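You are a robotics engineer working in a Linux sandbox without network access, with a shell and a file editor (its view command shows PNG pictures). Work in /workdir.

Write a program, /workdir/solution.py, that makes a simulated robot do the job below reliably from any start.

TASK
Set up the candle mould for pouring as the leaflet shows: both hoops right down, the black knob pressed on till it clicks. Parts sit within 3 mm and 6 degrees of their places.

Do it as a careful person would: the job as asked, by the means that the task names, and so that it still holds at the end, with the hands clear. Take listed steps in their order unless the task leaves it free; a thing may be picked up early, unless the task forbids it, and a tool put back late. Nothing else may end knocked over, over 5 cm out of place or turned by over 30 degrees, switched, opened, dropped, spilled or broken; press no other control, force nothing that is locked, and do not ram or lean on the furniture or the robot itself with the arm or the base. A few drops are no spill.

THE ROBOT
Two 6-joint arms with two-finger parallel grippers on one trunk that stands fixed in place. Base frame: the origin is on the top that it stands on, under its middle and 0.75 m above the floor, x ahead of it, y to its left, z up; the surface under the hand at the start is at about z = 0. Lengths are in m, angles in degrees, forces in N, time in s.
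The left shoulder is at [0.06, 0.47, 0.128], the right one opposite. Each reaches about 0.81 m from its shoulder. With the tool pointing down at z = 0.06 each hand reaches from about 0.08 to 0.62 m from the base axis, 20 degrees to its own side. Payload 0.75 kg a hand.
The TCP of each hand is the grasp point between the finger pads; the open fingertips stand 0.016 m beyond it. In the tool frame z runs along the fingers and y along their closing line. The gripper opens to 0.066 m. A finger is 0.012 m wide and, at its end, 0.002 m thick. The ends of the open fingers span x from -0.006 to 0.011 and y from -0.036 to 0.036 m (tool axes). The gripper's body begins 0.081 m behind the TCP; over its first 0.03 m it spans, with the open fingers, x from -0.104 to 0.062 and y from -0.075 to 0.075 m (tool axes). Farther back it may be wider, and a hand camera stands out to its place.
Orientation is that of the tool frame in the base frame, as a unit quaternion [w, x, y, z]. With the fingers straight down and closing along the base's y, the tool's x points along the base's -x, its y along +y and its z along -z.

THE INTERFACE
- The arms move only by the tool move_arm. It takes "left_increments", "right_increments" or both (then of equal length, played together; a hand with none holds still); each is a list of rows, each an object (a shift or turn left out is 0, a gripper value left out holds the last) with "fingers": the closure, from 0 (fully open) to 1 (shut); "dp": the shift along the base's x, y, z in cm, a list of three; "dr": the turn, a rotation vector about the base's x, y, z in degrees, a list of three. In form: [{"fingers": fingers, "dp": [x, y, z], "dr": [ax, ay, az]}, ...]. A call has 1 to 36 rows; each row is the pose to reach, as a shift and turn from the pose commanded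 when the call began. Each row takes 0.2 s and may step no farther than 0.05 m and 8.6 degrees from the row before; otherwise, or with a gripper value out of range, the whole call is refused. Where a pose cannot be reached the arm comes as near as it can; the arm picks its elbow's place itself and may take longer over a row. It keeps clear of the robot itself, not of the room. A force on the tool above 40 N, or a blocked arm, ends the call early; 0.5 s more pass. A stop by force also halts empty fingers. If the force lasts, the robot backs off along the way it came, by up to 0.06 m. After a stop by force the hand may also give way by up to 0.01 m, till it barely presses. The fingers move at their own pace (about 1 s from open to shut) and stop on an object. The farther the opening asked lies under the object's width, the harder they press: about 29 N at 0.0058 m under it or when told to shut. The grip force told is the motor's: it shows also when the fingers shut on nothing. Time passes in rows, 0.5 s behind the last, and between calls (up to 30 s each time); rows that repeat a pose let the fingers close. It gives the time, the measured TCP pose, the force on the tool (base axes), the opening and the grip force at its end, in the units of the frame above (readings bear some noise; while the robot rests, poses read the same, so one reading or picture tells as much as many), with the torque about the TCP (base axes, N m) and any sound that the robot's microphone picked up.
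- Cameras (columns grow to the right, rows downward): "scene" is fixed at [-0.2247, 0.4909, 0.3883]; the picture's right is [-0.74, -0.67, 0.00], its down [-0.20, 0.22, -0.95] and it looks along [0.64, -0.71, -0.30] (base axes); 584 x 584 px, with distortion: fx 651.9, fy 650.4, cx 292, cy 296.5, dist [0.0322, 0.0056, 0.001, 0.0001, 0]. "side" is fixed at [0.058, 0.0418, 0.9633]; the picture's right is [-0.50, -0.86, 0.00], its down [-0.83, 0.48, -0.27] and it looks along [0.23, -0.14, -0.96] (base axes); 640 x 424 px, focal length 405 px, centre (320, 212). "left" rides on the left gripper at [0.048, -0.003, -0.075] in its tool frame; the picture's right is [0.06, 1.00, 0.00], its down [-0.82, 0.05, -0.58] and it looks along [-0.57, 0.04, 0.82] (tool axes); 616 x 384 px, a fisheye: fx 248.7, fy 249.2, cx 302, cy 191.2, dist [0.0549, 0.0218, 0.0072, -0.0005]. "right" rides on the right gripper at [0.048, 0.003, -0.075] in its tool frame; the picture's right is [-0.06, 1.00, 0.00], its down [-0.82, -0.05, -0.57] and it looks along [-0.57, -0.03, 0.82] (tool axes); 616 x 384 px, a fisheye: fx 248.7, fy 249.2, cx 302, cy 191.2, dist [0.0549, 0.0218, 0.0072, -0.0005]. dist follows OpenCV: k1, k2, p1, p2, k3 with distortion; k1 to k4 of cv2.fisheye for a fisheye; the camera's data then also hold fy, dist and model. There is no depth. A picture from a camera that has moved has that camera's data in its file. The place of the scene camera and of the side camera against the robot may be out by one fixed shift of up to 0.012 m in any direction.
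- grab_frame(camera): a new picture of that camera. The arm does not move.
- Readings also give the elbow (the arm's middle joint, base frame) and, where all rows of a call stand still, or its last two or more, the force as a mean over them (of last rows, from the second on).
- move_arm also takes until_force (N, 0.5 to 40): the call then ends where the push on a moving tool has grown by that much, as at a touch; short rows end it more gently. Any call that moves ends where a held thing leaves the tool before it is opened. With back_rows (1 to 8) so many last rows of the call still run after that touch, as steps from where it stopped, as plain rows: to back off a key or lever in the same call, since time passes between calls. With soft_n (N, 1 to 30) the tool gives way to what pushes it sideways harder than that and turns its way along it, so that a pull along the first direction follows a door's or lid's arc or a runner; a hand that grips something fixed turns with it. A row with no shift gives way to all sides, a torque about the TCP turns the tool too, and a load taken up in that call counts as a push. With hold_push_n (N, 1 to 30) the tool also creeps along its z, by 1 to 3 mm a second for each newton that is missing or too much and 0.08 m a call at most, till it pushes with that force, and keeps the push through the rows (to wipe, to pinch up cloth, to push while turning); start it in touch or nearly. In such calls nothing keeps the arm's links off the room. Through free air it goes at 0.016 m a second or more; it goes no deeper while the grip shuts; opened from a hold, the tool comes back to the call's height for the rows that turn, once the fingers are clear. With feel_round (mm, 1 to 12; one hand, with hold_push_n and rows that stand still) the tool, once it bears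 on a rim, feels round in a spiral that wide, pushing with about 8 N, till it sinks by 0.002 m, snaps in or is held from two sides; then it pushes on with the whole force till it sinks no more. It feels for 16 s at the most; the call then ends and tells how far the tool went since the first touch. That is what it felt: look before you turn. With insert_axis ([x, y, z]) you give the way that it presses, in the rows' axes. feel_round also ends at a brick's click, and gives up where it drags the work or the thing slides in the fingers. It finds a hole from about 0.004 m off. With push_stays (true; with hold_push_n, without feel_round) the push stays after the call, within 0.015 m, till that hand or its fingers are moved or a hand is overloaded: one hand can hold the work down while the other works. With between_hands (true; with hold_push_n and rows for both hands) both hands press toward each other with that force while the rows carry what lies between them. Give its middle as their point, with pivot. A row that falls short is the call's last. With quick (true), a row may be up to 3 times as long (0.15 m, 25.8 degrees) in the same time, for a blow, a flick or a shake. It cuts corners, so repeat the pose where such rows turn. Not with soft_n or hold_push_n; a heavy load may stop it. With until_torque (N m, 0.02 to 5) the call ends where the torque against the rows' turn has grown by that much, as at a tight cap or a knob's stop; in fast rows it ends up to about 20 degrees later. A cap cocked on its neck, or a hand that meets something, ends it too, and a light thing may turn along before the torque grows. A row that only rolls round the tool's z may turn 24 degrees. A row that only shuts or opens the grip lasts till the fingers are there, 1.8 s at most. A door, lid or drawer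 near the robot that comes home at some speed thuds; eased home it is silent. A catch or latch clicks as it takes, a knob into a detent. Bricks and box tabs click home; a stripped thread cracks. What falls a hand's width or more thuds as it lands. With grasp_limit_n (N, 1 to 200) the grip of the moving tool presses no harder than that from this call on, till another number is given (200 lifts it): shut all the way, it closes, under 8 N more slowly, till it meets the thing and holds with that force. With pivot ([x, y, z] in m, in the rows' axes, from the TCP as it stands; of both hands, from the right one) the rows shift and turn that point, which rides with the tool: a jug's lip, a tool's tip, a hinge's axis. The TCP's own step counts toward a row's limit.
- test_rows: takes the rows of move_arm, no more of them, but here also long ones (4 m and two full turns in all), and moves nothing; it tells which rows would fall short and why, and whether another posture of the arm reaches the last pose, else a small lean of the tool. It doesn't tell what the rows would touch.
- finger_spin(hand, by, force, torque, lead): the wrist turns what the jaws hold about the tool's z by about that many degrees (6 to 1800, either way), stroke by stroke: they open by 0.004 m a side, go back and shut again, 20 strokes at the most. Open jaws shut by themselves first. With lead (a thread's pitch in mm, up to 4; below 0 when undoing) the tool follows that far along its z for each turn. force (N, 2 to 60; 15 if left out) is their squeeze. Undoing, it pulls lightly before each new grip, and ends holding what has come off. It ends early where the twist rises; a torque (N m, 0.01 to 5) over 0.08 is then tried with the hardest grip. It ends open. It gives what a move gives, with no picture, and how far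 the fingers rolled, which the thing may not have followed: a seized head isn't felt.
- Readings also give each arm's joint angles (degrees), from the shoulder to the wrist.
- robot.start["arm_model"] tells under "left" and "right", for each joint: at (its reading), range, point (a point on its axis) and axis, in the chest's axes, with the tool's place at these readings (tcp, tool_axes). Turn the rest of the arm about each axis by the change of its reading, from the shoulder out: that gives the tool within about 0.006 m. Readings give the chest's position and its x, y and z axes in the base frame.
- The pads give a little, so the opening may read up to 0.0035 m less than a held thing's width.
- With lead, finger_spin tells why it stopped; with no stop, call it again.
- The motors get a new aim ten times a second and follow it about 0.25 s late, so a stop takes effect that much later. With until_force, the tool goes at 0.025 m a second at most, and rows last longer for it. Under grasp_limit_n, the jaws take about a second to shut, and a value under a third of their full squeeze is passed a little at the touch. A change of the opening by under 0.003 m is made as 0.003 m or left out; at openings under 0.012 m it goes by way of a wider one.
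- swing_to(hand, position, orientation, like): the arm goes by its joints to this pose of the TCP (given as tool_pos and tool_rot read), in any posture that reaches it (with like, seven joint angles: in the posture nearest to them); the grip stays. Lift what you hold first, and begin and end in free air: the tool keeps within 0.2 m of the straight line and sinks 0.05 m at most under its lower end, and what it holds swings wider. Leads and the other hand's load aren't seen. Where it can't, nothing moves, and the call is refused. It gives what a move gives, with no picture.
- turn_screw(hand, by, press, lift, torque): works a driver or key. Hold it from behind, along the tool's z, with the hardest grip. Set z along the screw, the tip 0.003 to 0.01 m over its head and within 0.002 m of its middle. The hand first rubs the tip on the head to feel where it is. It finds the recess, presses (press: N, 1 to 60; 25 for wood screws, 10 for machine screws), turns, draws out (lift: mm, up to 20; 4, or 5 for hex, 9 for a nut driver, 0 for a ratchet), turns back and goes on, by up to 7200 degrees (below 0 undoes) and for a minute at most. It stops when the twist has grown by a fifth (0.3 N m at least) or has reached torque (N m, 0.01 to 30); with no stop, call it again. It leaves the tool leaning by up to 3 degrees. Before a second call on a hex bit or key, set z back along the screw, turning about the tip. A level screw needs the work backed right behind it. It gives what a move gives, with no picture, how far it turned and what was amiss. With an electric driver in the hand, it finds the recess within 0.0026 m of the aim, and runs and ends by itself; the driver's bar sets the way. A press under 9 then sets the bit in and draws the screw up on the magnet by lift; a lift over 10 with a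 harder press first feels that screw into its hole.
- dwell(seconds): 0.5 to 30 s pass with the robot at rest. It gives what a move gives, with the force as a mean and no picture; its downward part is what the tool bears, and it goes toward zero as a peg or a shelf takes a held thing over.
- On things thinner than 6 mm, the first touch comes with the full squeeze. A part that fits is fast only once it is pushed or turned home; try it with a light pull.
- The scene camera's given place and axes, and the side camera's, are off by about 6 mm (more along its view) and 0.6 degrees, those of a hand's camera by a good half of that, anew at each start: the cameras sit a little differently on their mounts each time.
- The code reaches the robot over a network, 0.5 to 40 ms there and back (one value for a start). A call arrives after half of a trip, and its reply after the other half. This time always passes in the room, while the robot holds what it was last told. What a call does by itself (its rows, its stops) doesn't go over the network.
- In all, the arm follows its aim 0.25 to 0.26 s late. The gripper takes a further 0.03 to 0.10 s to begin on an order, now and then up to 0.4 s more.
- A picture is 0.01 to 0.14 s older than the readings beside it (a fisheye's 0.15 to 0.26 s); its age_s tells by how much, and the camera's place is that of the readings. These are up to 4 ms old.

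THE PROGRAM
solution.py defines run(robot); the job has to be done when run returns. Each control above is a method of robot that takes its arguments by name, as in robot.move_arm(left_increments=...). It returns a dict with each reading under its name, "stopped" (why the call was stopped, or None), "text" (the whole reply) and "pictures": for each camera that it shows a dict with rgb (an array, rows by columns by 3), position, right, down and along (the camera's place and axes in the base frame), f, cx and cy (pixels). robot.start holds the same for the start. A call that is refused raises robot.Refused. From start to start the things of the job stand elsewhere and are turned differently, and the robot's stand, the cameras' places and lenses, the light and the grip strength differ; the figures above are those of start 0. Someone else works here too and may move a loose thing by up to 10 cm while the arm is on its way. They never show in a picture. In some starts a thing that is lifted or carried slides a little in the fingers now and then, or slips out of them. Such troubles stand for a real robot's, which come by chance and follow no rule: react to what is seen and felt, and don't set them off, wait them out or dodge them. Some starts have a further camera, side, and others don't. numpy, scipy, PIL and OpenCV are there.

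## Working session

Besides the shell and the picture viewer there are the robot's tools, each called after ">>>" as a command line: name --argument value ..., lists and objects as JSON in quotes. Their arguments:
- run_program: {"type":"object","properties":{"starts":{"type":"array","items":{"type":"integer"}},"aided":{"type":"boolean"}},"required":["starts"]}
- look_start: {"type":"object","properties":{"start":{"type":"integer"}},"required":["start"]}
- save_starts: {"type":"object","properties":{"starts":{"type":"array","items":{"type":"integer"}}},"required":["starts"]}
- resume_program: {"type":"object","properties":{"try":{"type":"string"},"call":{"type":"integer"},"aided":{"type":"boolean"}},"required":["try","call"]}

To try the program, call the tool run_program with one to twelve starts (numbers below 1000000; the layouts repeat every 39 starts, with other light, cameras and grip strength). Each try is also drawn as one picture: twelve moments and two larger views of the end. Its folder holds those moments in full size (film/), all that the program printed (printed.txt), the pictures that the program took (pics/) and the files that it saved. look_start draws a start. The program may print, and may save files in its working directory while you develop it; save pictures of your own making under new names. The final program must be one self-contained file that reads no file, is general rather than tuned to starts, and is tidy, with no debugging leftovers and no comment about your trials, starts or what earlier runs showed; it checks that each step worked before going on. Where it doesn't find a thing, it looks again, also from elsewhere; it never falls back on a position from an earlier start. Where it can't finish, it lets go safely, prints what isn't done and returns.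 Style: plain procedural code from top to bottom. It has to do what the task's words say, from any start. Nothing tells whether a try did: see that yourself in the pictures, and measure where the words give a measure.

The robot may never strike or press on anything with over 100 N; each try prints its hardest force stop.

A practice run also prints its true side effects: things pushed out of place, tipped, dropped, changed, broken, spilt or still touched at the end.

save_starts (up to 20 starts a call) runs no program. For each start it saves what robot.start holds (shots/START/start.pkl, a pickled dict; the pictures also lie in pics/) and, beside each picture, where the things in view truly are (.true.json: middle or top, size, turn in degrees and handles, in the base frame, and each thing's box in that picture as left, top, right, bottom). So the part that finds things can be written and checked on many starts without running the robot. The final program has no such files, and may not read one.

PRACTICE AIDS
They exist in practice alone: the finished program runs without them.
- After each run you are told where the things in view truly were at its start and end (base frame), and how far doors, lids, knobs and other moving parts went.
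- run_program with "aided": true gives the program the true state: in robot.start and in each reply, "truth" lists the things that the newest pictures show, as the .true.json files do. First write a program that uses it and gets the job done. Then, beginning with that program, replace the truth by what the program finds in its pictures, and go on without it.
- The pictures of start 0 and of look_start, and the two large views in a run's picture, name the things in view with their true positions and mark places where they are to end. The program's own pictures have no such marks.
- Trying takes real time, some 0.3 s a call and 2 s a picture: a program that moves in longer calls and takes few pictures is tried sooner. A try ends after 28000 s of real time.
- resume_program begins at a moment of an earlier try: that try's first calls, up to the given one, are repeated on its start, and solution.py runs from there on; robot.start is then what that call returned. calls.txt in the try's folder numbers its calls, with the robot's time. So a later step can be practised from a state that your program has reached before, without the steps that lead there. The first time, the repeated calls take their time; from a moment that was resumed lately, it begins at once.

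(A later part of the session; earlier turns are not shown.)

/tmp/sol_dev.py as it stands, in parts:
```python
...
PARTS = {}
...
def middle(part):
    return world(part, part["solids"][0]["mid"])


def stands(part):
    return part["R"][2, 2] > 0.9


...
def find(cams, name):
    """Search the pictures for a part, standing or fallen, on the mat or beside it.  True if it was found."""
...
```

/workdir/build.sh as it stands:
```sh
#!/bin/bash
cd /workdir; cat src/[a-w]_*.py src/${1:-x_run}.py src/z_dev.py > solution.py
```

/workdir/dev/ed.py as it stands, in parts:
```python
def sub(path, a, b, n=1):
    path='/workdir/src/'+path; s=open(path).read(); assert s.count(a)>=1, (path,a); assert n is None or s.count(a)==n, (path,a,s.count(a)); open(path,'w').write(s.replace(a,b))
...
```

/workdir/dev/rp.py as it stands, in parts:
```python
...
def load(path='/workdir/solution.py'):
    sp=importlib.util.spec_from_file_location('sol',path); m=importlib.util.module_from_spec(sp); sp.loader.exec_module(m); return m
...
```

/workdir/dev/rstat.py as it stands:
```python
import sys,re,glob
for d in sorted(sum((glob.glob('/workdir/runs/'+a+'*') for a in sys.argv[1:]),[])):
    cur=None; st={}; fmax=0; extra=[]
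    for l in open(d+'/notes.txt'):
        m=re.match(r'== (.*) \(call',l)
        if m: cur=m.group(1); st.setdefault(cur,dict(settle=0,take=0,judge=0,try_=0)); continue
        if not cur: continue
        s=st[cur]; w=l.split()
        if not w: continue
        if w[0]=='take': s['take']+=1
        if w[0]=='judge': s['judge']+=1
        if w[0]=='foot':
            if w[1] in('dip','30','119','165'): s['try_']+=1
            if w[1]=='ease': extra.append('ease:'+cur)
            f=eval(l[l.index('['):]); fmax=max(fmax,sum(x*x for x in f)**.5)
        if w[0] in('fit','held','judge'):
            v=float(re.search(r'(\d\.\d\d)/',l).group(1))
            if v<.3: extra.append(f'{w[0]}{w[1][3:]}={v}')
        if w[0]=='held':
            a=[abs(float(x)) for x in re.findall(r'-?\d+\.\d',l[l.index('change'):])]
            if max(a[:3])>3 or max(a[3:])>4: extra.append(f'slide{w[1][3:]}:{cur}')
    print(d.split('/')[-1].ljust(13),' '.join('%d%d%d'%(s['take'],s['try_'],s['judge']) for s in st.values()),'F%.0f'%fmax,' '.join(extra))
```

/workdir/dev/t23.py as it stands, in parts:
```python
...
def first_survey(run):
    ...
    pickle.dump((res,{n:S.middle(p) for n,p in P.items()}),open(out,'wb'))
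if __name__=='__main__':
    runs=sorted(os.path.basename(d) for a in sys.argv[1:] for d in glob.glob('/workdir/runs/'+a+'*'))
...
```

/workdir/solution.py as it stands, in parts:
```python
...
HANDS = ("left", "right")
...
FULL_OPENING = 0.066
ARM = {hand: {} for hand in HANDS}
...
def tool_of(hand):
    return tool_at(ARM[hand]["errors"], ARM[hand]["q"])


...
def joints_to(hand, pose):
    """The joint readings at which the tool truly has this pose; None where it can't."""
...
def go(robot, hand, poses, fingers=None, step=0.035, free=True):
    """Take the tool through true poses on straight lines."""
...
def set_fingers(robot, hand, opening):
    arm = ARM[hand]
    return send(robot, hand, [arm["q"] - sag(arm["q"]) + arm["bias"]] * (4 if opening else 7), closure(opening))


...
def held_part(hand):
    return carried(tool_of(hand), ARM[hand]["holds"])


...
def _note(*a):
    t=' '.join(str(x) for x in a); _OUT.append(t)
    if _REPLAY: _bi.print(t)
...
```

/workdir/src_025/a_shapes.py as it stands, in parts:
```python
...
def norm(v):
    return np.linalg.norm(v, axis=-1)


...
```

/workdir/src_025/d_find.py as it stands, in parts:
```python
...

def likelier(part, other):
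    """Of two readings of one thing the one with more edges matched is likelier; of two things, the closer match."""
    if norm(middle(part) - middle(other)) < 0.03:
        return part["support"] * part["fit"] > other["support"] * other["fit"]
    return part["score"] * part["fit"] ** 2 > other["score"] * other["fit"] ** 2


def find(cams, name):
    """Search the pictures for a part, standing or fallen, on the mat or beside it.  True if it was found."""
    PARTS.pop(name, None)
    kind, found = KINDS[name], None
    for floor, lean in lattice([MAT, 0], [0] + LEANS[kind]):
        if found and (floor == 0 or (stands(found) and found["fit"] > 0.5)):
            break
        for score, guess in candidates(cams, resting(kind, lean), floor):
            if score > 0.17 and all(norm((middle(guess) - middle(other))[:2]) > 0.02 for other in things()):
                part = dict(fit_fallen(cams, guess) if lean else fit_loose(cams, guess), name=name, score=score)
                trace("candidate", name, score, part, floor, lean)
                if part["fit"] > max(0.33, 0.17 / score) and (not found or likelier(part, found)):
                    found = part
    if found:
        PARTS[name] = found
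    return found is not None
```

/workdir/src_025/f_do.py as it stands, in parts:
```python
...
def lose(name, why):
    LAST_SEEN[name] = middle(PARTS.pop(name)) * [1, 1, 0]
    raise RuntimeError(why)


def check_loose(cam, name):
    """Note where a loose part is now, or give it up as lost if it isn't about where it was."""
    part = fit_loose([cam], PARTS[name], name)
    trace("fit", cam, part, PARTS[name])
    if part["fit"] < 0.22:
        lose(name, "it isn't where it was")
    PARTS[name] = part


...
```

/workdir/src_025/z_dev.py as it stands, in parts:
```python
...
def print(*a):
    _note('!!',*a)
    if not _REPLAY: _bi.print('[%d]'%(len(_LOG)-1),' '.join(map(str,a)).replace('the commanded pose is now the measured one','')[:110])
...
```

```bash
cd /workdir; grep -h "foot 70 " runs/0{19,20,22,24,25}*/notes.txt | sed 's/[()]//g' | awk '{print $5, $NF}' | sort -n | tr '\n' ' '; echo; echo; grep -h "foot 81 " runs/0{19,20,22,24,25}*/notes.txt | sed 's/[()]//g' | awk '{print $5}' | sort -n | tr '\n' ' '; echo;  grep -h "foot 12.5 " runs/0{19,20,22,24,25}*/notes.txt | sed 's/[()]//g' | awk '{print $5}' | sort -n | tr '\n' ' '; ls runs/*/cands.pkl | wc -l
```

```text
68.9 -2.7] 69.0 -1.1] 69.1 1.1] 69.2 -0.7] 69.3 -2.0] 69.3 0.2] 69.4 0.1] 69.7 -0.9] 69.7 0.7] 70.1 -0.1] 70.1 -1.2] 70.1 -1.2] 70.1 -1.7] 70.2 -0.1] 70.2 -0.3] 70.3 -0.4] 70.3 -0.4] 70.3 -1.1] 70.4 -0.5] 70.4 -0.5] 70.4 0.4] 70.5 -0.3] 70.5 -0.4] 70.5 -0.9] 70.5 -1.5] 70.6 -0.6] 70.6 -0.8] 70.7 -0.7] 70.8 -1.9] 70.8 0.8] 70.8 1.1] 70.9 0.1] 71.0 1.1] 71.1 -0.4] 71.1 -1.6] 71.1 1.1] 71.2 -0.3] 71.2 -1.4] 71.2 0.0] 71.2 0.6] 71.2 0.6] 71.3 -1.3] 71.3 0.8] 71.5 -1.1] 71.5 -1.1] 71.5 -1.7] 71.6 -0.3] 71.6 -1.1] 71.6 0.7] 73.4 4.8] 73.7 0.2] 73.7 4.4] 73.8 3.5] 

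77.2 78.3 78.7 79.9 79.9 80.0 80.0 80.0 80.3 80.3 80.3 80.6 80.6 80.6 80.6 80.7 80.8 80.8 80.8 80.8 80.9 80.9 80.9 80.9 81.0 81.0 81.1 81.1 81.2 81.2 81.2 81.2 81.3 81.3 81.4 81.5 81.5 81.6 81.7 81.7 81.7 81.7 81.8 81.9 82.0 82.1 82.1 82.1 82.3 82.3 82.5 82.5 82.8 
12.5 14.2 14.7 14.8 14.9 14.9 15.3 15.4 15.6 15.7 15.7 15.8 15.8 15.9 15.9 15.9 15.9 15.9 15.9 16.0 16.0 16.0 16.0 16.0 16.0 16.1 16.1 16.1 16.2 16.3 16.4 16.4 16.5 16.6 16.6 16.6 16.6 16.7 16.7 16.8 16.9 17.1 17.1 17.2 17.3 17.4 17.4 17.4 18.1 18.3 18.5 19.5 36
```

```bash
cd /workdir/dev; cat > t24.py <<'EOF'
import pickle,glob,numpy as np,collections,os,re
np.set_printoptions(precision=0,suppress=True)
T=collections.defaultdict(list); Fa=collections.defaultdict(list)
for f in sorted(glob.glob('/workdir/runs/*/cands.pkl')):
    run=f.split('/')[-2]; res,P=pickle.load(open(f,'rb'))
    KIN={"pin": "pin", "first half": "half", "second half": "half", "large hoop": "red", "small hoop": "blue","collar": "collar", "bar": "bar", "knob": "knob"}
    if len(P)<8: print(run,'missing',set(KIN)-set(P))
    for n,m in P.items():
        if m[1]>0.4 or abs(m[1])>0.39: print(run,n,'far',m*1e3)
    for kind in set(KIN.values()):
        true=[m for n,m in P.items() if KIN[n]==kind and abs(m[1])<0.39]
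        if run.endswith(('start87','start126')) and kind=='half': true.append(np.array([-0.154,0.038,0.059]))
        rs=[r for r in res if r['kind']==kind]
        for m in true:
            near=[r for r in rs if np.linalg.norm(r['mid']-m)<0.006]
            if near: b=max(near,key=lambda r:r['score']*r['fit']); T[kind].append((b['score']*b['fit'],b['score'],b['fit'],b['support'],run[4:]))
        for r in rs:
            if all(np.linalg.norm((r['mid']-m)[:2])>0.06 for m in true): Fa[kind,r['floor']>0,r['lean']!=0].append((r['score']*r['fit'],r['score'],r['fit'],r['support'],run[4:],r['mid']*1e3))
for k,v in T.items():
    print('TRUE',k,len(v),'; '.join('%.2f=%.2fx%.2f/%.0f %s'%x for x in sorted(set(v))[:4]))
for k,v in sorted(Fa.items()):
    v=[x for x in v if x[2]>0.28]
    if v: print('FALSE',k[0],'mat' if k[1] else 'off','lying' if k[2] else 'stand',sum(x[2]>0.33 and x[0]>0.17 for x in v),'; '.join('%.2f=%.2fx%.2f/%.0f %s %s'%x for x in sorted(v,key=lambda x:-x[0])[:3]))
EOF
python3 t24.py
```

```text
016_start48 missing {'first half'}
017_start48 first half far [-70. 497.  50.]
022_start87 first half far [-70. 497.  51.]
TRUE knob 37 0.43=0.75x0.58/77 start81; 0.44=0.69x0.64/86 start58; 0.49=0.79x0.62/83 start22; 0.50=0.89x0.56/67 start46
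TRUE blue 37 0.38=0.90x0.42/155 start40; 0.41=0.92x0.45/212 start32; 0.42=0.92x0.46/199 start44; 0.43=0.90x0.47/211 start52
TRUE collar 37 0.23=0.58x0.41/173 start53; 0.26=0.55x0.47/200 start14; 0.26=0.67x0.39/168 start44; 0.26=0.69x0.38/174 start22
TRUE half 72 0.16=0.38x0.41/215 start87; 0.18=0.45x0.41/224 start81; 0.19=0.37x0.51/268 start52; 0.20=0.42x0.48/244 start67
TRUE bar 37 0.32=0.61x0.52/156 start77; 0.36=0.61x0.58/151 start87; 0.37=0.62x0.59/154 start48; 0.38=0.62x0.61/159 start48
TRUE red 37 0.33=0.63x0.53/225 start52; 0.35=0.82x0.42/215 start49; 0.36=0.75x0.49/215 start44; 0.37=0.70x0.53/248 start77
TRUE pin 37 0.19=0.51x0.38/169 start53; 0.20=0.53x0.37/161 start14; 0.20=0.54x0.38/164 start14; 0.26=0.61x0.43/142 start71
FALSE blue off lying 0 0.16=0.57x0.29/63 start40 [-31. 500.  28.]; 0.16=0.57x0.29/63 start40 [-31. 500.  28.]; 0.13=0.45x0.28/108 start56 [-37. 458.  21.]
FALSE blue mat lying 0 0.14=0.31x0.43/75 start56 [-158. -380.   36.]; 0.11=0.31x0.37/56 start56 [-157. -380.   36.]; 0.11=0.30x0.35/88 start49 [-157. -374.   35.]
FALSE collar off lying 0 0.13=0.45x0.29/87 start57 [ 223. -196.   29.]
FALSE half off stand 2 0.24=0.49x0.50/85 start48 [-70. 497.  50.]; 0.19=0.45x0.42/87 start87 [-70. 497.  51.]; 0.17=0.49x0.35/59 start48 [-70. 497.  49.]
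FALSE half off lying 0 0.17=0.39x0.43/93 start42 [-18. 462.  -0.]; 0.16=0.40x0.41/76 start48 [-17. 466.  -6.]; 0.16=0.40x0.40/71 start87 [-18. 462.  -0.]
FALSE half mat stand 0 0.16=0.29x0.56/84 start56 [-149. -385.   60.]; 0.16=0.40x0.39/205 start48 [-154.   38.   59.]; 0.15=0.38x0.40/211 start48 [-154.   37.   59.]
FALSE half mat lying 0 0.15=0.45x0.34/137 start71 [69. -2. 32.]; 0.14=0.45x0.32/128 start71 [69. -3. 32.]; 0.14=0.43x0.31/131 start32 [69. -3. 32.]
FALSE knob off stand 0 0.14=0.49x0.29/6 start71 [-351.  136.   11.]; 0.14=0.44x0.31/17 start42 [-139. -121.   11.]; 0.13=0.43x0.31/11 start48 [-322.  107.   11.]
FALSE knob off lying 0 0.16=0.49x0.34/11 start42 [-328.  115.   10.]; 0.16=0.49x0.32/10 start42 [-328.  113.   10.]
FALSE knob mat stand 0 0.15=0.35x0.42/31 start41 [ -22. -322.   15.]; 0.11=0.34x0.33/31 start55 [  77. -265.   15.]
FALSE pin off lying 29 0.31=0.63x0.49/97 start57 [ 34. 449.  10.]; 0.27=0.62x0.44/115 start42 [ 38. 509.  11.]; 0.27=0.66x0.40/107 start42 [  9. 449.  11.]
FALSE pin mat lying 0 0.16=0.42x0.38/81 start38 [ 198. -143.   18.]; 0.13=0.42x0.32/88 start43 [ 201. -133.   18.]; 0.13=0.43x0.31/99 start61 [ 204. -134.   15.]
```

```bash
cd /workdir; pkill -f t23.py; python3 - <<'EOF'
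import pickle,glob,numpy as np,re,collections
out=collections.defaultdict(list)
for d in sorted(glob.glob('runs/01[6-9]*')+glob.glob('runs/02*')):
    ms=sorted(glob.glob(d+'/mark_*.pkl'),key=lambda f:int(re.findall(r'\d+',f)[-1])); prev=None
    for f in ms:
        a,s,p,l=pickle.load(open(f,'rb'))
        for n,b in p.items():
            first=prev is None
            if 'score' in b and (first or n not in prev) and (first or 'width' not in b):
                out[b['kind'],first].append((b['score']*b['fit']*min(1,b['support']/(70 if b['kind']=='knob' else 200)),b['score'],b['fit'],b['support'],d[5:].replace('_start','/'),'' if b['R'][2,2]>.9 else 'lying'))
        prev=p
for k,v in sorted(out.items()): print(k,len(v),'; '.join('%.2f=%.2fx%.2f/%.0f %s %s'%x for x in sorted(v)[:(4 if k[1] else 7)]))
EOF
```

```text
('bar', False) 4 0.22=0.60x0.61/118 020/64 ; 0.24=0.50x0.56/168 025/150 ; 0.27=0.69x0.69/113 022/106 ; 0.31=0.77x0.65/127 020/66 
('bar', True) 38 0.20=0.81x0.49/99 024/109 ; 0.20=0.77x0.54/98 020/66 ; 0.21=0.84x0.49/103 022/85 ; 0.24=0.90x0.51/104 020/58 
('blue', False) 4 0.43=0.94x0.53/174 022/85 ; 0.50=0.95x0.57/184 025/128 ; 0.54=0.93x0.62/187 024/109 ; 0.58=0.94x0.61/200 020/60 
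('blue', True) 38 0.37=0.92x0.50/161 024/109 ; 0.39=0.94x0.45/183 025/128 ; 0.41=0.91x0.49/185 020/40 ; 0.42=0.91x0.47/220 025/149 
('collar', False) 2 0.40=0.86x0.54/173 020/40 ; 0.49=0.79x0.62/217 025/152 
('collar', True) 38 0.24=0.57x0.44/190 025/131 ; 0.28=0.57x0.49/231 020/54 ; 0.30=0.60x0.50/221 025/141 ; 0.31=0.74x0.44/191 022/108 
('half', False) 2 0.19=0.38x0.51/283 022/87 ; 0.36=0.76x0.54/177 025/143 
('half', True) 76 0.08=0.45x0.42/87 022/87 ; 0.16=0.57x0.33/168 022/90 ; 0.18=0.45x0.41/224 022/81 ; 0.20=0.43x0.47/265 022/91 
('knob', False) 4 0.01=0.51x0.36/3 020/58 ; 0.12=0.29x0.74/39 025/154 ; 0.29=0.38x0.77/74 022/87 ; 0.44=0.85x0.64/57 025/155 
('knob', True) 38 0.36=0.79x0.49/65 025/139 ; 0.38=0.75x0.51/68 020/61 ; 0.39=0.90x0.50/60 022/90 ; 0.40=0.74x0.53/73 025/152 
('pin', True) 38 0.19=0.52x0.46/159 020/61 lying; 0.23=0.66x0.45/156 025/149 lying; 0.23=0.57x0.43/190 025/131 lying; 0.26=0.57x0.52/180 025/139 lying
('red', False) 3 0.51=0.88x0.62/187 022/107 ; 0.51=0.80x0.64/198 020/64 ; 0.52=0.81x0.64/218 025/142 
('red', True) 38 0.37=0.82x0.46/193 020/58 ; 0.38=0.82x0.46/197 020/66 ; 0.38=0.81x0.47/235 020/62 ; 0.39=0.83x0.47/228 025/128 
```

```bash
cd /workdir; python3 - <<'EOF'
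import sys; sys.path.insert(0,'/workdir/dev')
from ed import *
sub('d_find.py','''def likelier(part, other):''','''def evidence(part):
    """How sure a find is: by its colour, by how well its edges match, and by how many of them show."""
    plenty = dict(pin=200, half=200, bar=100, knob=40).get(part["kind"], 150)
    return part["score"] * part["fit"] * min(1, part["support"] / plenty)


def likelier(part, other):''')
sub('d_find.py','''                if part["fit"] > max(0.33, 0.17 / score) and (not found or likelier(part, found)):
''','''                sure = part["fit"] > 0.28 and evidence(part) > (0.125 if floor else 0.18)
                if sure and (not found or likelier(part, found)):
''')
EOF
./build.sh; cd dev; python3 show.py 025_start149:12,13 025_start131:12,13 z; grep -h "^  fit" ../runs/0{19,20,22,24,25}*/notes.txt | grep -o "[a-z]* 0\.[0-3][0-9]/[0-9]*" | sort -k2 | tr '\n' ';'
```

```text
knob 0.00/0;knob 0.00/0;knob 0.00/0;knob 0.00/0;bar 0.00/1;bar 0.00/1;bar 0.00/1;hoop 0.00/1;hoop 0.00/1;bar 0.01/2;collar 0.01/3;collar 0.01/3;collar 0.01/4;hoop 0.01/4;hoop 0.01/5;hoop 0.03/10;hoop 0.05/18;hoop 0.06/20;knob 0.12/13;half 0.16/46;pin 0.24/108;bar 0.29/62;pin 0.29/80;pin 0.30/80;pin 0.36/90;half 0.37/110;pin 0.38/69;pin 0.38/69;half 0.39/132;
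```

View /workdir/pics/m.png

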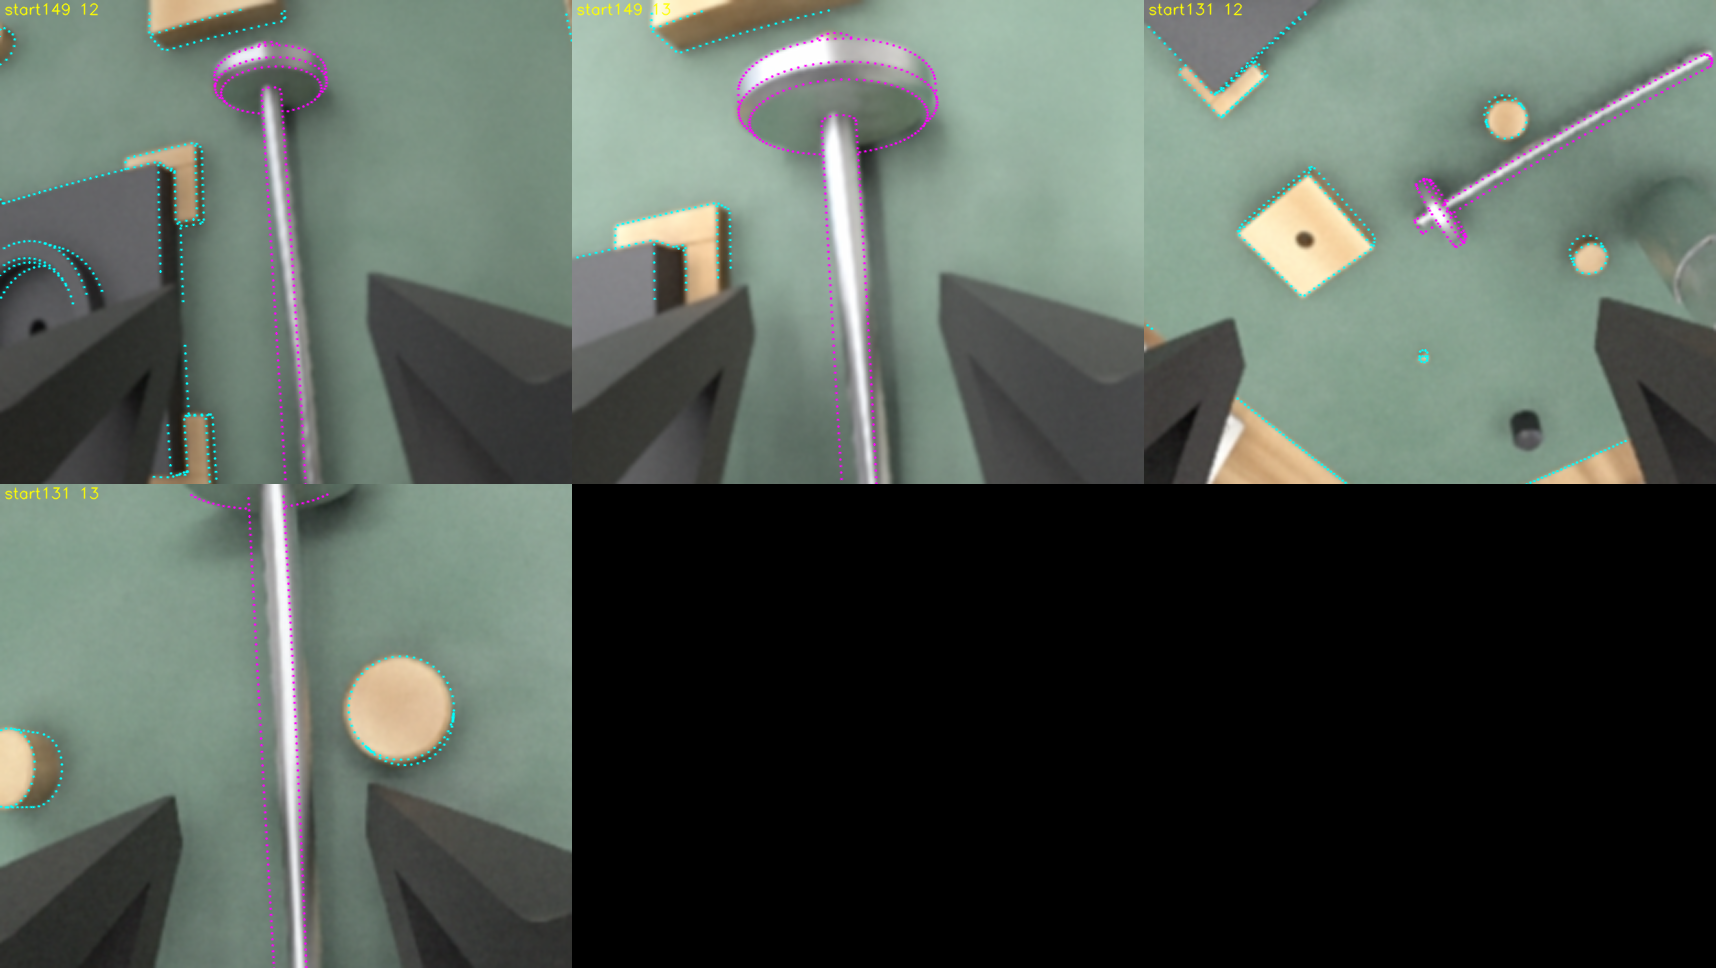

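```bash
cd /workdir; python3 - <<'EOF'
import sys; sys.path.insert(0,'/workdir/dev')
from ed import *
sub('f_do.py','''    if part["fit"] < 0.22:
        lose(name, "it isn't where it was")''','''    if part["fit"] < (0.22 if stands(part) else 0.13):
        lose(name, "it isn't where it was")''')
EOF
./build.sh; cp solution.py /tmp/sol_dev.py; cd dev; cat > t25.py <<'EOF'
from t23 import *
def job(run):
    S,cams=first_survey(run)
    with contextlib.redirect_stdout(io.StringIO()):
        for name in reversed(S.KINDS): S.find(cams,name)
    return run[4:]+' '+' '.join('%s%s:%.2f'%(p['kind'],'' if S.stands(p) else '*',S.evidence(p))+(str((S.middle(p)*1e3).round()) if p['kind']=='half' else '') for p in S.PARTS.values())+(' MISSING' if len(S.PARTS)<8 else '')
if __name__=='__main__':
    runs=sorted(os.path.basename(d) for a in sys.argv[1:] for d in glob.glob('/workdir/runs/'+a+'*'))
    with Pool(2) as p: print('\n'.join(p.map(job,runs,1)))
EOF
export OMP_NUM_THREADS=1 OPENBLAS_NUM_THREADS=1; time python3 t25.py 016_start48 017_start48 022_start87 023_start126 022_start90 019_start53 019_start14 019_start71 020_start56 020_start61
```

```text
start48 knob:0.57 bar:0.38 collar:0.46 blue:0.62 red:0.53 half:0.30[-112.  276.   59.] half:0.15[-154.   37.   59.] pin:0.49
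start48 knob:0.55 bar:0.37 collar:0.41 blue:0.58 red:0.54 half:0.31[-112.  276.   59.] half:0.16[-154.   38.   59.] pin:0.49
start14 knob:0.60 bar:0.57 collar:0.29 blue:0.55 red:0.37 half:0.35[-108.    4.   59.] half:0.36[-89. 231.  59.] pin*:0.17
start53 knob:0.61 bar:0.53 collar:0.23 blue:0.46 red:0.40 half:0.36[-108.    4.   60.] half:0.33[-89. 230.  59.] pin*:0.16
start71 knob:0.56 bar:0.52 collar:0.41 blue:0.51 red:0.47 half:0.37[-26. 331.  59.] half:0.31[-140.   44.   59.] pin*:0.17
start56 knob:0.51 bar:0.54 collar:0.35 blue:0.52 red:0.47 half:0.32[-48. 289.  59.] half:0.26[-122.  131.   59.] pin:0.43
start61 knob:0.39 bar:0.65 collar:0.36 blue:0.58 red:0.50 half:0.32[-112.   64.   59.] half:0.29[-125.  146.   59.] pin*:0.19
start87 knob:0.51 bar:0.36 collar:0.39 blue:0.52 red:0.45 half:0.25[-111.  277.   59.] half:0.16[-154.   38.   59.] pin:0.41
start90 knob:0.45 bar:0.52 collar:0.42 blue:0.50 red:0.44 half:0.34[-69. 256.  59.] half:0.16[-159.  111.   59.] pin:0.37
start126 knob:0.52 bar:0.37 collar:0.42 blue:0.52 red:0.46 half:0.34[-111.  276.   59.] half:0.17[-154.   37.   59.] pin:0.52
real	1m27.295s
user	2m49.904s
sys	0m1.766s
```

```bash
cd /workdir; cat > dev/hook_drop.py <<'EOF'

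# dev: drop each part once, a few centimetres up
_take=take; _DROPPED=set()
def take(robot,name):
    _take(robot,name)
    hand=next(h for h in HANDS if ARM[h]['holds'])
    rng=np.random.default_rng(int(ARM['left']['lens']['focal'][0]*1000)+len(name)+len(_LOG))
    if name not in _DROPPED and (name in WHICH):
        _DROPPED.add(name); t=tool_of(hand)
        pose=dict(t,p=t['p']+np.r_[rng.uniform(-.01,.01,2),rng.uniform(0,.02)])
        if joints_to(hand,pose) is not None: go(robot,hand,[pose])
        _note('  DROP',name,held_part(hand)['p'].round(3))
        set_fingers(robot,hand,FULL_OPENING); set_fingers(robot,hand,0.0)
        raise RuntimeError('dropped by the harness')
WHICH=('pin','large hoop','small hoop','collar','knob')
EOF
./build.sh; cat dev/hook_drop.py >> solution.py
```

```text
(no output)
```

>>> run_program --starts '[156,157,158,160,161,163]'

```text
start 156: the program ran to its end; ended at 778 s after 377 calls; force stops 0; side effects: none; picture: runs/026_start156/film.png
truly, at the start (base frame, m): wick pin middle [0.486, -0.127, 0.087], turned 5.0 degrees; mould half middle [0.293, 0.003, 0.059], turned -43.0 degrees; mould half middle [0.254, 0.129, 0.059], turned -46.0 degrees; large hoop middle [0.222, -0.214, 0.017], turned 58.0 degrees; small hoop middle [0.319, -0.229, 0.017], turned 72.0 degrees; pouring collar middle [0.499, -0.246, 0.023], turned 115.0 degrees; centring bar middle [0.448, -0.342, 0.016], turned -111.0 degrees; wick knob middle [0.396, 0.182, 0.02], turned 13.0 degrees; tea towel middle [0.421, 0.5, 0.003], its own corners [[0.536, 0.667, 0.001], [0.531, 0.665, 0.003], [0.532, 0.659, 0.004], [0.532, 0.654, 0.006]], 26% lying open; mould base middle [0.365, -0.115, 0.022], turned -90.0 degrees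; mould kit board middle [0.385, -0.115, 0.011], turned -90.0 degrees
truly, at the end (base frame, m): wick pin middle [0.365, -0.115, 0.093], turned 30.0 degrees; mould half middle [0.365, -0.126, 0.075], turned -88.0 degrees; mould half middle [0.364, -0.103, 0.075], turned 92.0 degrees; large hoop middle [0.365, -0.115, 0.043], turned 56.0 degrees; small hoop middle [0.365, -0.115, 0.095], turned 116.0 degrees; pouring collar middle [0.365, -0.114, 0.127], turned 160.0 degrees; centring bar middle [0.365, -0.115, 0.148], turned -91.0 degrees; wick knob middle [0.365, -0.115, 0.168], turned -20.0 degrees; tea towel middle [0.421, 0.5, 0.003], its own corners [[0.536, 0.667, 0.001], [0.531, 0.665, 0.003], [0.532, 0.659, 0.004], [0.532, 0.654, 0.006]], 26% lying open
[37] pin: dropped by the harness
[187] large hoop: dropped by the harness
[228] small hoop: dropped by the harness
[269] collar: dropped by the harness
[331] knob: dropped by the harness
[377] The mould is set up.

start 157: the program ran to its end; ended at 740 s after 336 calls; force stops 0; side effects: none; picture: runs/026_start157/film.png
truly, at the start (base frame, m): wick pin middle [0.43, -0.009, 0.087], turned -45.0 degrees; mould half middle [0.286, 0.07, 0.059], turned -8.0 degrees; mould half middle [0.196, -0.203, 0.059], turned 141.0 degrees; large hoop middle [0.198, -0.299, 0.017], turned -140.0 degrees; small hoop middle [0.176, -0.39, 0.017], turned -95.0 degrees; pouring collar middle [0.436, -0.23, 0.023], turned -32.0 degrees; centring bar middle [0.436, -0.467, 0.016], turned -50.0 degrees; wick knob middle [0.407, 0.062, 0.02], turned -43.0 degrees; tea towel middle [0.372, 0.4, 0.003], its own corners [[0.486, 0.567, 0.001], [0.481, 0.565, 0.003], [0.482, 0.558, 0.004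], [0.482, 0.554, 0.006]], 26% lying open; mould base middle [0.315, -0.215, 0.022], turned -90.0 degrees; mould kit board middle [0.335, -0.215, 0.011], turned -90.0 degrees; mould leaflet middle [0.62, -0.215, 0.133], turned -90.0 degrees; thumb nut middle [0.465, -0.39, 0.667], turned -90.0 degrees; thumb nut middle [0.465, -0.335, 0.667], turned -90.0 degrees; thumb nut middle [0.465, -0.445, 0.667], turned -90.0 degrees; ball finial middle [0.41, -0.26, 0.672], turned -90.0 degrees
truly, at the end (base frame, m): wick pin middle [0.315, -0.216, 0.093], turned -74.0 degrees; mould half middle [0.315, -0.204, 0.075], turned 90.0 degrees; mould half middle [0.315, -0.227, 0.075], turned -91.0 degrees; large hoop middle [0.315, -0.215, 0.043], turned -137.0 degrees; small hoop middle [0.315, -0.215, 0.095], turned -78.0 degrees; pouring collar middle [0.316, -0.215, 0.127], turned -3.0 degrees; centring bar middle [0.315, -0.216, 0.148], turned 90.0 degrees; wick knob middle [0.315, -0.216, 0.168], turned -55.0 degrees; tea towel middle [0.372, 0.4, 0.003], its own corners [[0.486, 0.567, 0.001], [0.481, 0.565, 0.003], [0.482, 0.558, 0.004], [0.482, 0.554, 0.006]], 26% lying open; mould base middle [0.315, -0.215, 0.022], turned -90.0 degrees; mould kit board middle [0.335, -0.215, 0.011], turned -90.0 degrees
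[35] pin: dropped by the harness
[38] pin: it has swung in the fingers
[41] pin: it has swung in the fingers
[154] large hoop: dropped by the harness
[197] small hoop: dropped by the harness
[236] collar: dropped by the harness
[302] knob: dropped by the harness
[336] The mould is set up.

start 158: the program ran to its end; ended at 717 s after 318 calls; force stops 0; side effects: none; picture: runs/026_start158/film.png
truly, at the start (base frame, m): wick pin middle [0.342, -0.077, 0.087], turned -175.0 degrees; mould half middle [0.263, -0.062, 0.059], turned -158.0 degrees; mould half middle [0.235, 0.039, 0.059], turned 13.0 degrees; large hoop middle [0.285, -0.3, 0.017], turned -175.0 degrees; small hoop middle [0.266, -0.425, 0.017], turned -177.0 degrees; pouring collar middle [0.428, -0.269, 0.023], turned -151.0 degrees; centring bar middle [0.365, -0.483, 0.016], turned 36.0 degrees; wick knob middle [0.436, 0.116, 0.02], turned 73.0 degrees; tea towel middle [0.422, 0.45, 0.003], its own corners [[0.536, 0.617, 0.001], [0.531, 0.615, 0.003], [0.532, 0.608, 0.004], [0.532, 0.604, 0.006]], 26% lying open; mould base middle [0.365, -0.165, 0.022], turned -90.0 degrees; mould kit board middle [0.385, -0.165, 0.011], turned -90.0 degrees; mould leaflet middle [0.669, -0.182, 0.133], turned -91.0 degrees
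truly, at the end (base frame, m): wick pin middle [0.365, -0.165, 0.093], turned 31.0 degrees; mould half middle [0.365, -0.177, 0.075], turned -90.0 degrees; mould half middle [0.365, -0.153, 0.075], turned 89.0 degrees; large hoop middle [0.365, -0.165, 0.043], turned 170.0 degrees; small hoop middle [0.365, -0.165, 0.095], turned -144.0 degrees; pouring collar middle [0.365, -0.165, 0.127], turned -74.0 degrees; centring bar middle [0.365, -0.165, 0.148], turned 90.0 degrees; wick knob middle [0.365, -0.165, 0.168], turned 27.0 degrees; tea towel middle [0.422, 0.45, 0.003], its own corners [[0.536, 0.617, 0.001], [0.531, 0.615, 0.003], [0.532, 0.608, 0.004], [0.532, 0.604, 0.006]], 26% lying open; mould base middle [0.365, -0.165, 0.022], turned -90.0 degrees; mould kit board middle [0.385, -0.165, 0.011], turned -90.0 degrees
[35] pin: dropped by the harness
[128] large hoop: dropped by the harness
[168] small hoop: dropped by the harness
[210] collar: dropped by the harness
[274] knob: dropped by the harness
[318] The mould is set up.

start 160: the program ran to its end; ended at 266 s after 100 calls; force stops 0; side effects: none; picture: runs/026_start160/film.png
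truly, at the start (base frame, m): wick pin middle [0.419, -0.256, 0.087], turned 161.0 degrees; mould half middle [0.246, 0.01, 0.059], turned 124.0 degrees; mould half middle [0.246, 0.16, 0.059], turned -64.0 degrees; large hoop middle [0.277, -0.217, 0.017], turned 94.0 degrees; small hoop middle [0.353, -0.376, 0.017], turned 144.0 degrees; pouring collar middle [0.503, -0.304, 0.023], turned 73.0 degrees; centring bar middle [0.459, -0.421, 0.016], turned -122.0 degrees; wick knob middle [0.396, 0.186, 0.02], turned 12.0 degrees; tea towel middle [0.421, 0.5, 0.003], its own corners [[0.536, 0.667, 0.001], [0.531, 0.665, 0.003], [0.532, 0.659, 0.004], [0.532, 0.654, 0.006]], 26% lying open; mould base middle [0.365, -0.115, 0.022], turned -90.0 degrees; mould kit board middle [0.385, -0.115, 0.011], turned -90.0 degrees
truly, at the end (base frame, m): wick pin middle [0.345, -0.105, 0.038], turned 79.0 degrees; mould half middle [0.247, 0.01, 0.059], turned 124.0 degrees; mould half middle [0.246, 0.16, 0.059], turned -64.0 degrees; large hoop middle [0.277, -0.217, 0.017], turned 94.0 degrees; small hoop middle [0.353, -0.376, 0.017], turned 144.0 degrees; pouring collar middle [0.503, -0.303, 0.023], turned 73.0 degrees; centring bar middle [0.459, -0.42, 0.016], turned -122.0 degrees; wick knob middle [0.396, 0.186, 0.02], turned 12.0 degrees; tea towel middle [0.421, 0.5, 0.003], its own corners [[0.536, 0.667, 0.001], [0.531, 0.665, 0.003], [0.532, 0.659, 0.004], [0.532, 0.654, 0.006]], 26% lying open
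[34] pin: dropped by the harness
[37] pin: it has swung in the fingers
[67] pin: it isn't on the mould
[99] pin: it is nowhere to be seen
[100] Not done: pin, first half, second half, large hoop, small hoop, collar, bar, knob

start 161: the program ran to its end; ended at 904 s after 424 calls; force stops 0; side effects: none; picture: runs/026_start161/film.png
truly, at the start (base frame, m): wick pin middle [0.488, -0.029, 0.087], turned -169.0 degrees; mould half middle [0.277, 0.102, 0.059], turned 164.0 degrees; mould half middle [0.33, 0.063, 0.059], turned 96.0 degrees; large hoop middle [0.315, -0.245, 0.017], turned -90.0 degrees; small hoop middle [0.23, -0.316, 0.017], turned 3.0 degrees; pouring collar middle [0.513, -0.196, 0.023], turned -60.0 degrees; centring bar middle [0.493, -0.37, 0.016], turned 52.0 degrees; wick knob middle [0.385, 0.119, 0.02], turned 63.0 degrees; mould base middle [0.365, -0.115, 0.022], turned -90.0 degrees; mould kit board middle [0.385, -0.115, 0.011], turned -90.0 degrees; mould leaflet middle [0.67, -0.115, 0.133], turned -90.0 degrees
truly, at the end (base frame, m): wick pin middle [0.365, -0.115, 0.093], turned -180.0 degrees; mould half middle [0.366, -0.103, 0.075], turned 91.0 degrees; mould half middle [0.366, -0.126, 0.075], turned -89.0 degrees; large hoop middle [0.365, -0.115, 0.043], turned -45.0 degrees; small hoop middle [0.366, -0.115, 0.095], turned 1.0 degrees; pouring collar middle [0.366, -0.114, 0.127], turned -15.0 degrees; centring bar middle [0.366, -0.115, 0.148], turned 90.0 degrees; wick knob middle [0.365, -0.115, 0.168], turned 21.0 degrees
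[34] pin: dropped by the harness
[48] pin: it has swung in the fingers
[73] pin: it has swung in the fingers
[215] large hoop: dropped by the harness
[257] small hoop: dropped by the harness
[300] collar: dropped by the harness
[368] knob: dropped by the harness
[393] knob: it isn't where it was
[424] The mould is set up.

start 163: the program ran to its end; ended at 718 s after 319 calls; force stops 0; side effects: none; picture: runs/026_start163/film.png
truly, at the start (base frame, m): wick pin middle [0.487, 0.064, 0.087], turned 136.0 degrees; mould half middle [0.257, -0.131, 0.059], turned 175.0 degrees; mould half middle [0.224, 0.03, 0.059], turned 82.0 degrees; large hoop middle [0.303, -0.223, 0.017], turned 61.0 degrees; small hoop middle [0.243, -0.35, 0.017], turned -18.0 degrees; pouring collar middle [0.468, -0.222, 0.023], turned 100.0 degrees; centring bar middle [0.47, -0.398, 0.016], turned 124.0 degrees; wick knob middle [0.485, 0.149, 0.02], turned -12.0 degrees; tea towel middle [0.421, 0.5, 0.003], its own corners [[0.536, 0.667, 0.001], [0.531, 0.665, 0.003], [0.532, 0.659, 0.004], [0.532, 0.654, 0.006]], 26% lying open; mould base middle [0.365, -0.115, 0.022], turned -90.0 degrees; mould kit board middle [0.385, -0.115, 0.011], turned -90.0 degrees
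truly, at the end (base frame, m): wick pin middle [0.365, -0.115, 0.093], turned 31.0 degrees; mould half middle [0.365, -0.103, 0.075], turned 89.0 degrees; mould half middle [0.365, -0.127, 0.075], turned -90.0 degrees; large hoop middle [0.365, -0.115, 0.043], turned 148.0 degrees; small hoop middle [0.366, -0.115, 0.095], turned -1.0 degrees; pouring collar middle [0.365, -0.115, 0.127], turned 129.0 degrees; centring bar middle [0.365, -0.115, 0.148], turned -90.0 degrees; wick knob middle [0.365, -0.115, 0.168], turned -2.0 degrees; tea towel middle [0.421, 0.5, 0.003], its own corners [[0.536, 0.667, 0.001], [0.531, 0.665, 0.003], [0.532, 0.659, 0.004], [0.532, 0.654, 0.006]], 26% lying open
[37] pin: dropped by the harness
[114] large hoop: dropped by the harness
[159] small hoop: dropped by the harness
[201] collar: dropped by the harness
[266] knob: dropped by the harness
[275] knob: it isn't where it was
[319] The mould is set up.
```

```bash
cd /workdir; cut -c1-160 runs/026_start160/notes.txt; python3 dev/rstat.py 026; sed -n '1,/== first/p' runs/026_start161/notes.txt | cut -c1-160
```

```text
== pin (call 25, pic 11)
  take pin 0.03 right tilt 0 open 34 pinch (0.0 0.0 92.0) (53.6 -140.9 9.0)
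  fit pic12 pin 0.53/125 (54.1 -141.1 8.8) moved (0.5 -0.1 -0.2) (-0.1 0.1 -0.0)
  fit pic13 pin 0.65/263 (54.0 -141.2 9.2) moved (-0.1 -0.1 0.4) (-0.1 0.2 -0.0)
  settle 0 (-0.0 -0.1 -0.7)
  shut 4.8
  DROP pin [ 0.062 -0.151  0.039]
!! pin: dropped by the harness
== pin (call 34, pic 13)
  held pic14 pin 0.45/54 at (54.9 27.4 70.0) change (-53.6 -2.5 -13.5) (0.5 -29.4 1.3)
!! pin: it has swung in the fingers
== pin (call 37, pic 14)
  held pic15 pin 0.57/122 at (23.3 -28.4 47.8) change (-5.7 -0.3 -2.3) (-0.4 -2.7 -0.1)
  settle 7 (-1.6 5.8 -12.2)
  foot dip (-0.3 -7.3 39.7) [-5.5, -8.4, 19.3]
  held pic16 pin 0.30/59 at (-1.5 -5.9 39.2) change (1.2 -1.4 0.8) (0.1 0.5 0.8)
  settle 7 (2.0 -3.8 -9.1)
  foot dip (-6.5 7.9 13.2) [1.1, 1.5, 0.9]
  foot 12.5 (-1.6 8.8 10.6) [-4.3, -2.8, 2.5]
== pin (call 63, pic 16)
  judge pic18 pin 0.10/49 (0.6 0.8 19.2) moved (0.4 0.1 4.2) (-3.4 5.9 0.2)
!! pin: it isn't on the mould
== pin (call 67, pic 18)
!! pin: it is nowhere to be seen
!! Not done: pin, first half, second half, large hoop, small hoop, collar, bar, knob
cpu 49 s, calls 100, pictures 32
026_start156  161 111 211 211 211 211 111 311 F10 slide14:pin slide18:pin
026_start157  141 111 211 211 211 211 111 211 F10 held14=0.24 slide14:pin slide15:pin
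026_start158  211 111 111 211 211 211 111 311 F12 
026_start160  121 F22 slide14:pin slide15:pin judge18=0.1
026_start161  171 211 211 211 211 211 111 411 F17 held14=0.13 slide15:pin slide17:pin slide18:pin slide20:pin slide21:pin slide22:pin slide39:second half fit85=0.0
026_start163  111 111 111 211 211 211 111 411 F9 slide14:pin fit68=0.0
== pin (call 25, pic 11)
  take pin 0.73 right tilt 20 open 34 pinch (0.0 0.0 87.9) (123.8 86.0 9.0)
  register pic12 0.81/232 (-1.1 -0.7 -2.7)
  fit pic12 pin 0.41/104 (123.1 85.8 9.1) moved (-0.7 -0.3 0.1) (-0.1 -0.0 -0.0)
  fit pic13 pin 0.49/229 (122.5 85.5 9.7) moved (-0.6 -0.2 0.6) (-0.3 0.5 -0.0)
  settle 0 (0.2 -0.6 -1.1)
  shut 4.8
  DROP pin [0.13  0.076 0.041]
!! pin: dropped by the harness
== pin (call 34, pic 13)
  held pic14 pin 0.13/53 at (11.5 1.3 57.0) change (-0.2 -1.0 0.1) (0.3 0.9 -0.2)
  settle 7 (-3.5 -2.8 -11.8)
  foot dip (8.2 6.3 38.7) [-2.8, -2.3, 16.1]
  held pic15 pin 0.35/115 at (29.2 25.7 33.8) change (-36.1 -1.0 17.1) (0.2 -27.3 0.0)
!! pin: it has swung in the fingers
== pin (call 48, pic 15)
  held pic16 pin 0.48/158 at (-5.0 -0.3 34.9) change (-1.1 1.7 -1.5) (-0.8 -0.8 0.0)
  settle 7 (1.5 -0.5 0.2)
  foot dip (-0.6 1.9 27.3) [1.3, 1.5, 10.4]
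  held pic17 pin 0.44/145 at (-4.7 -8.1 26.8) change (9.2 0.5 2.0) (0.1 7.5 -0.0)
  settle 7 (0.4 1.2 1.2)
  foot dip (0.7 0.1 26.3) [-1.6, -1.6, 5.9]
  held pic18 pin 0.46/165 at (-6.1 -10.9 28.6) change (9.5 -0.2 -2.1) (0.2 8.8 -0.2)
!! pin: it has swung in the fingers
== pin (call 73, pic 18)
  held pic19 pin 0.43/155 at (-1.5 -4.4 34.7) change (0.2 -0.0 -0.5) (0.0 0.0 -0.0)
  settle 6 (0.0 0.1 -0.6)
  foot dip (1.9 2.2 27.8) [-1.2, -2.0, 7.4]
  held pic20 pin 0.41/148 at (-6.1 -6.8 27.3) change (7.6 -0.2 -0.1) (0.1 5.0 -0.1)
  settle 7 (0.6 -0.2 0.5)
  foot dip (1.0 1.5 26.9) [-2.9, -2.9, 6.8]
  held pic21 pin 0.41/154 at (-8.3 -5.9 25.9) change (8.3 0.1 -0.9) (-0.1 1.5 0.1)
  settle 7 (0.7 -0.4 1.2)
  foot dip (1.1 2.5 25.4) [-0.1, -1.5, 5.8]
  held pic22 pin 0.44/168 at (-6.1 -6.4 26.6) change (5.6 -0.1 -1.8) (0.0 3.2 -0.0)
  settle 7 (0.8 0.5 0.7)
  foot dip (-1.6 -1.9 16.0) [0.1, -0.5, -2.9]
  foot 12.5 (0.5 0.2 15.5) [-3.8, -4.8, 0.8]
== pin (call 120, pic 22)
  judge pic24 pin 0.44/219 (-0.5 -0.2 15.3) moved (-0.7 -0.3 0.3) (-0.1 0.4 0.0)
== first half (call 124, pic 24)
```

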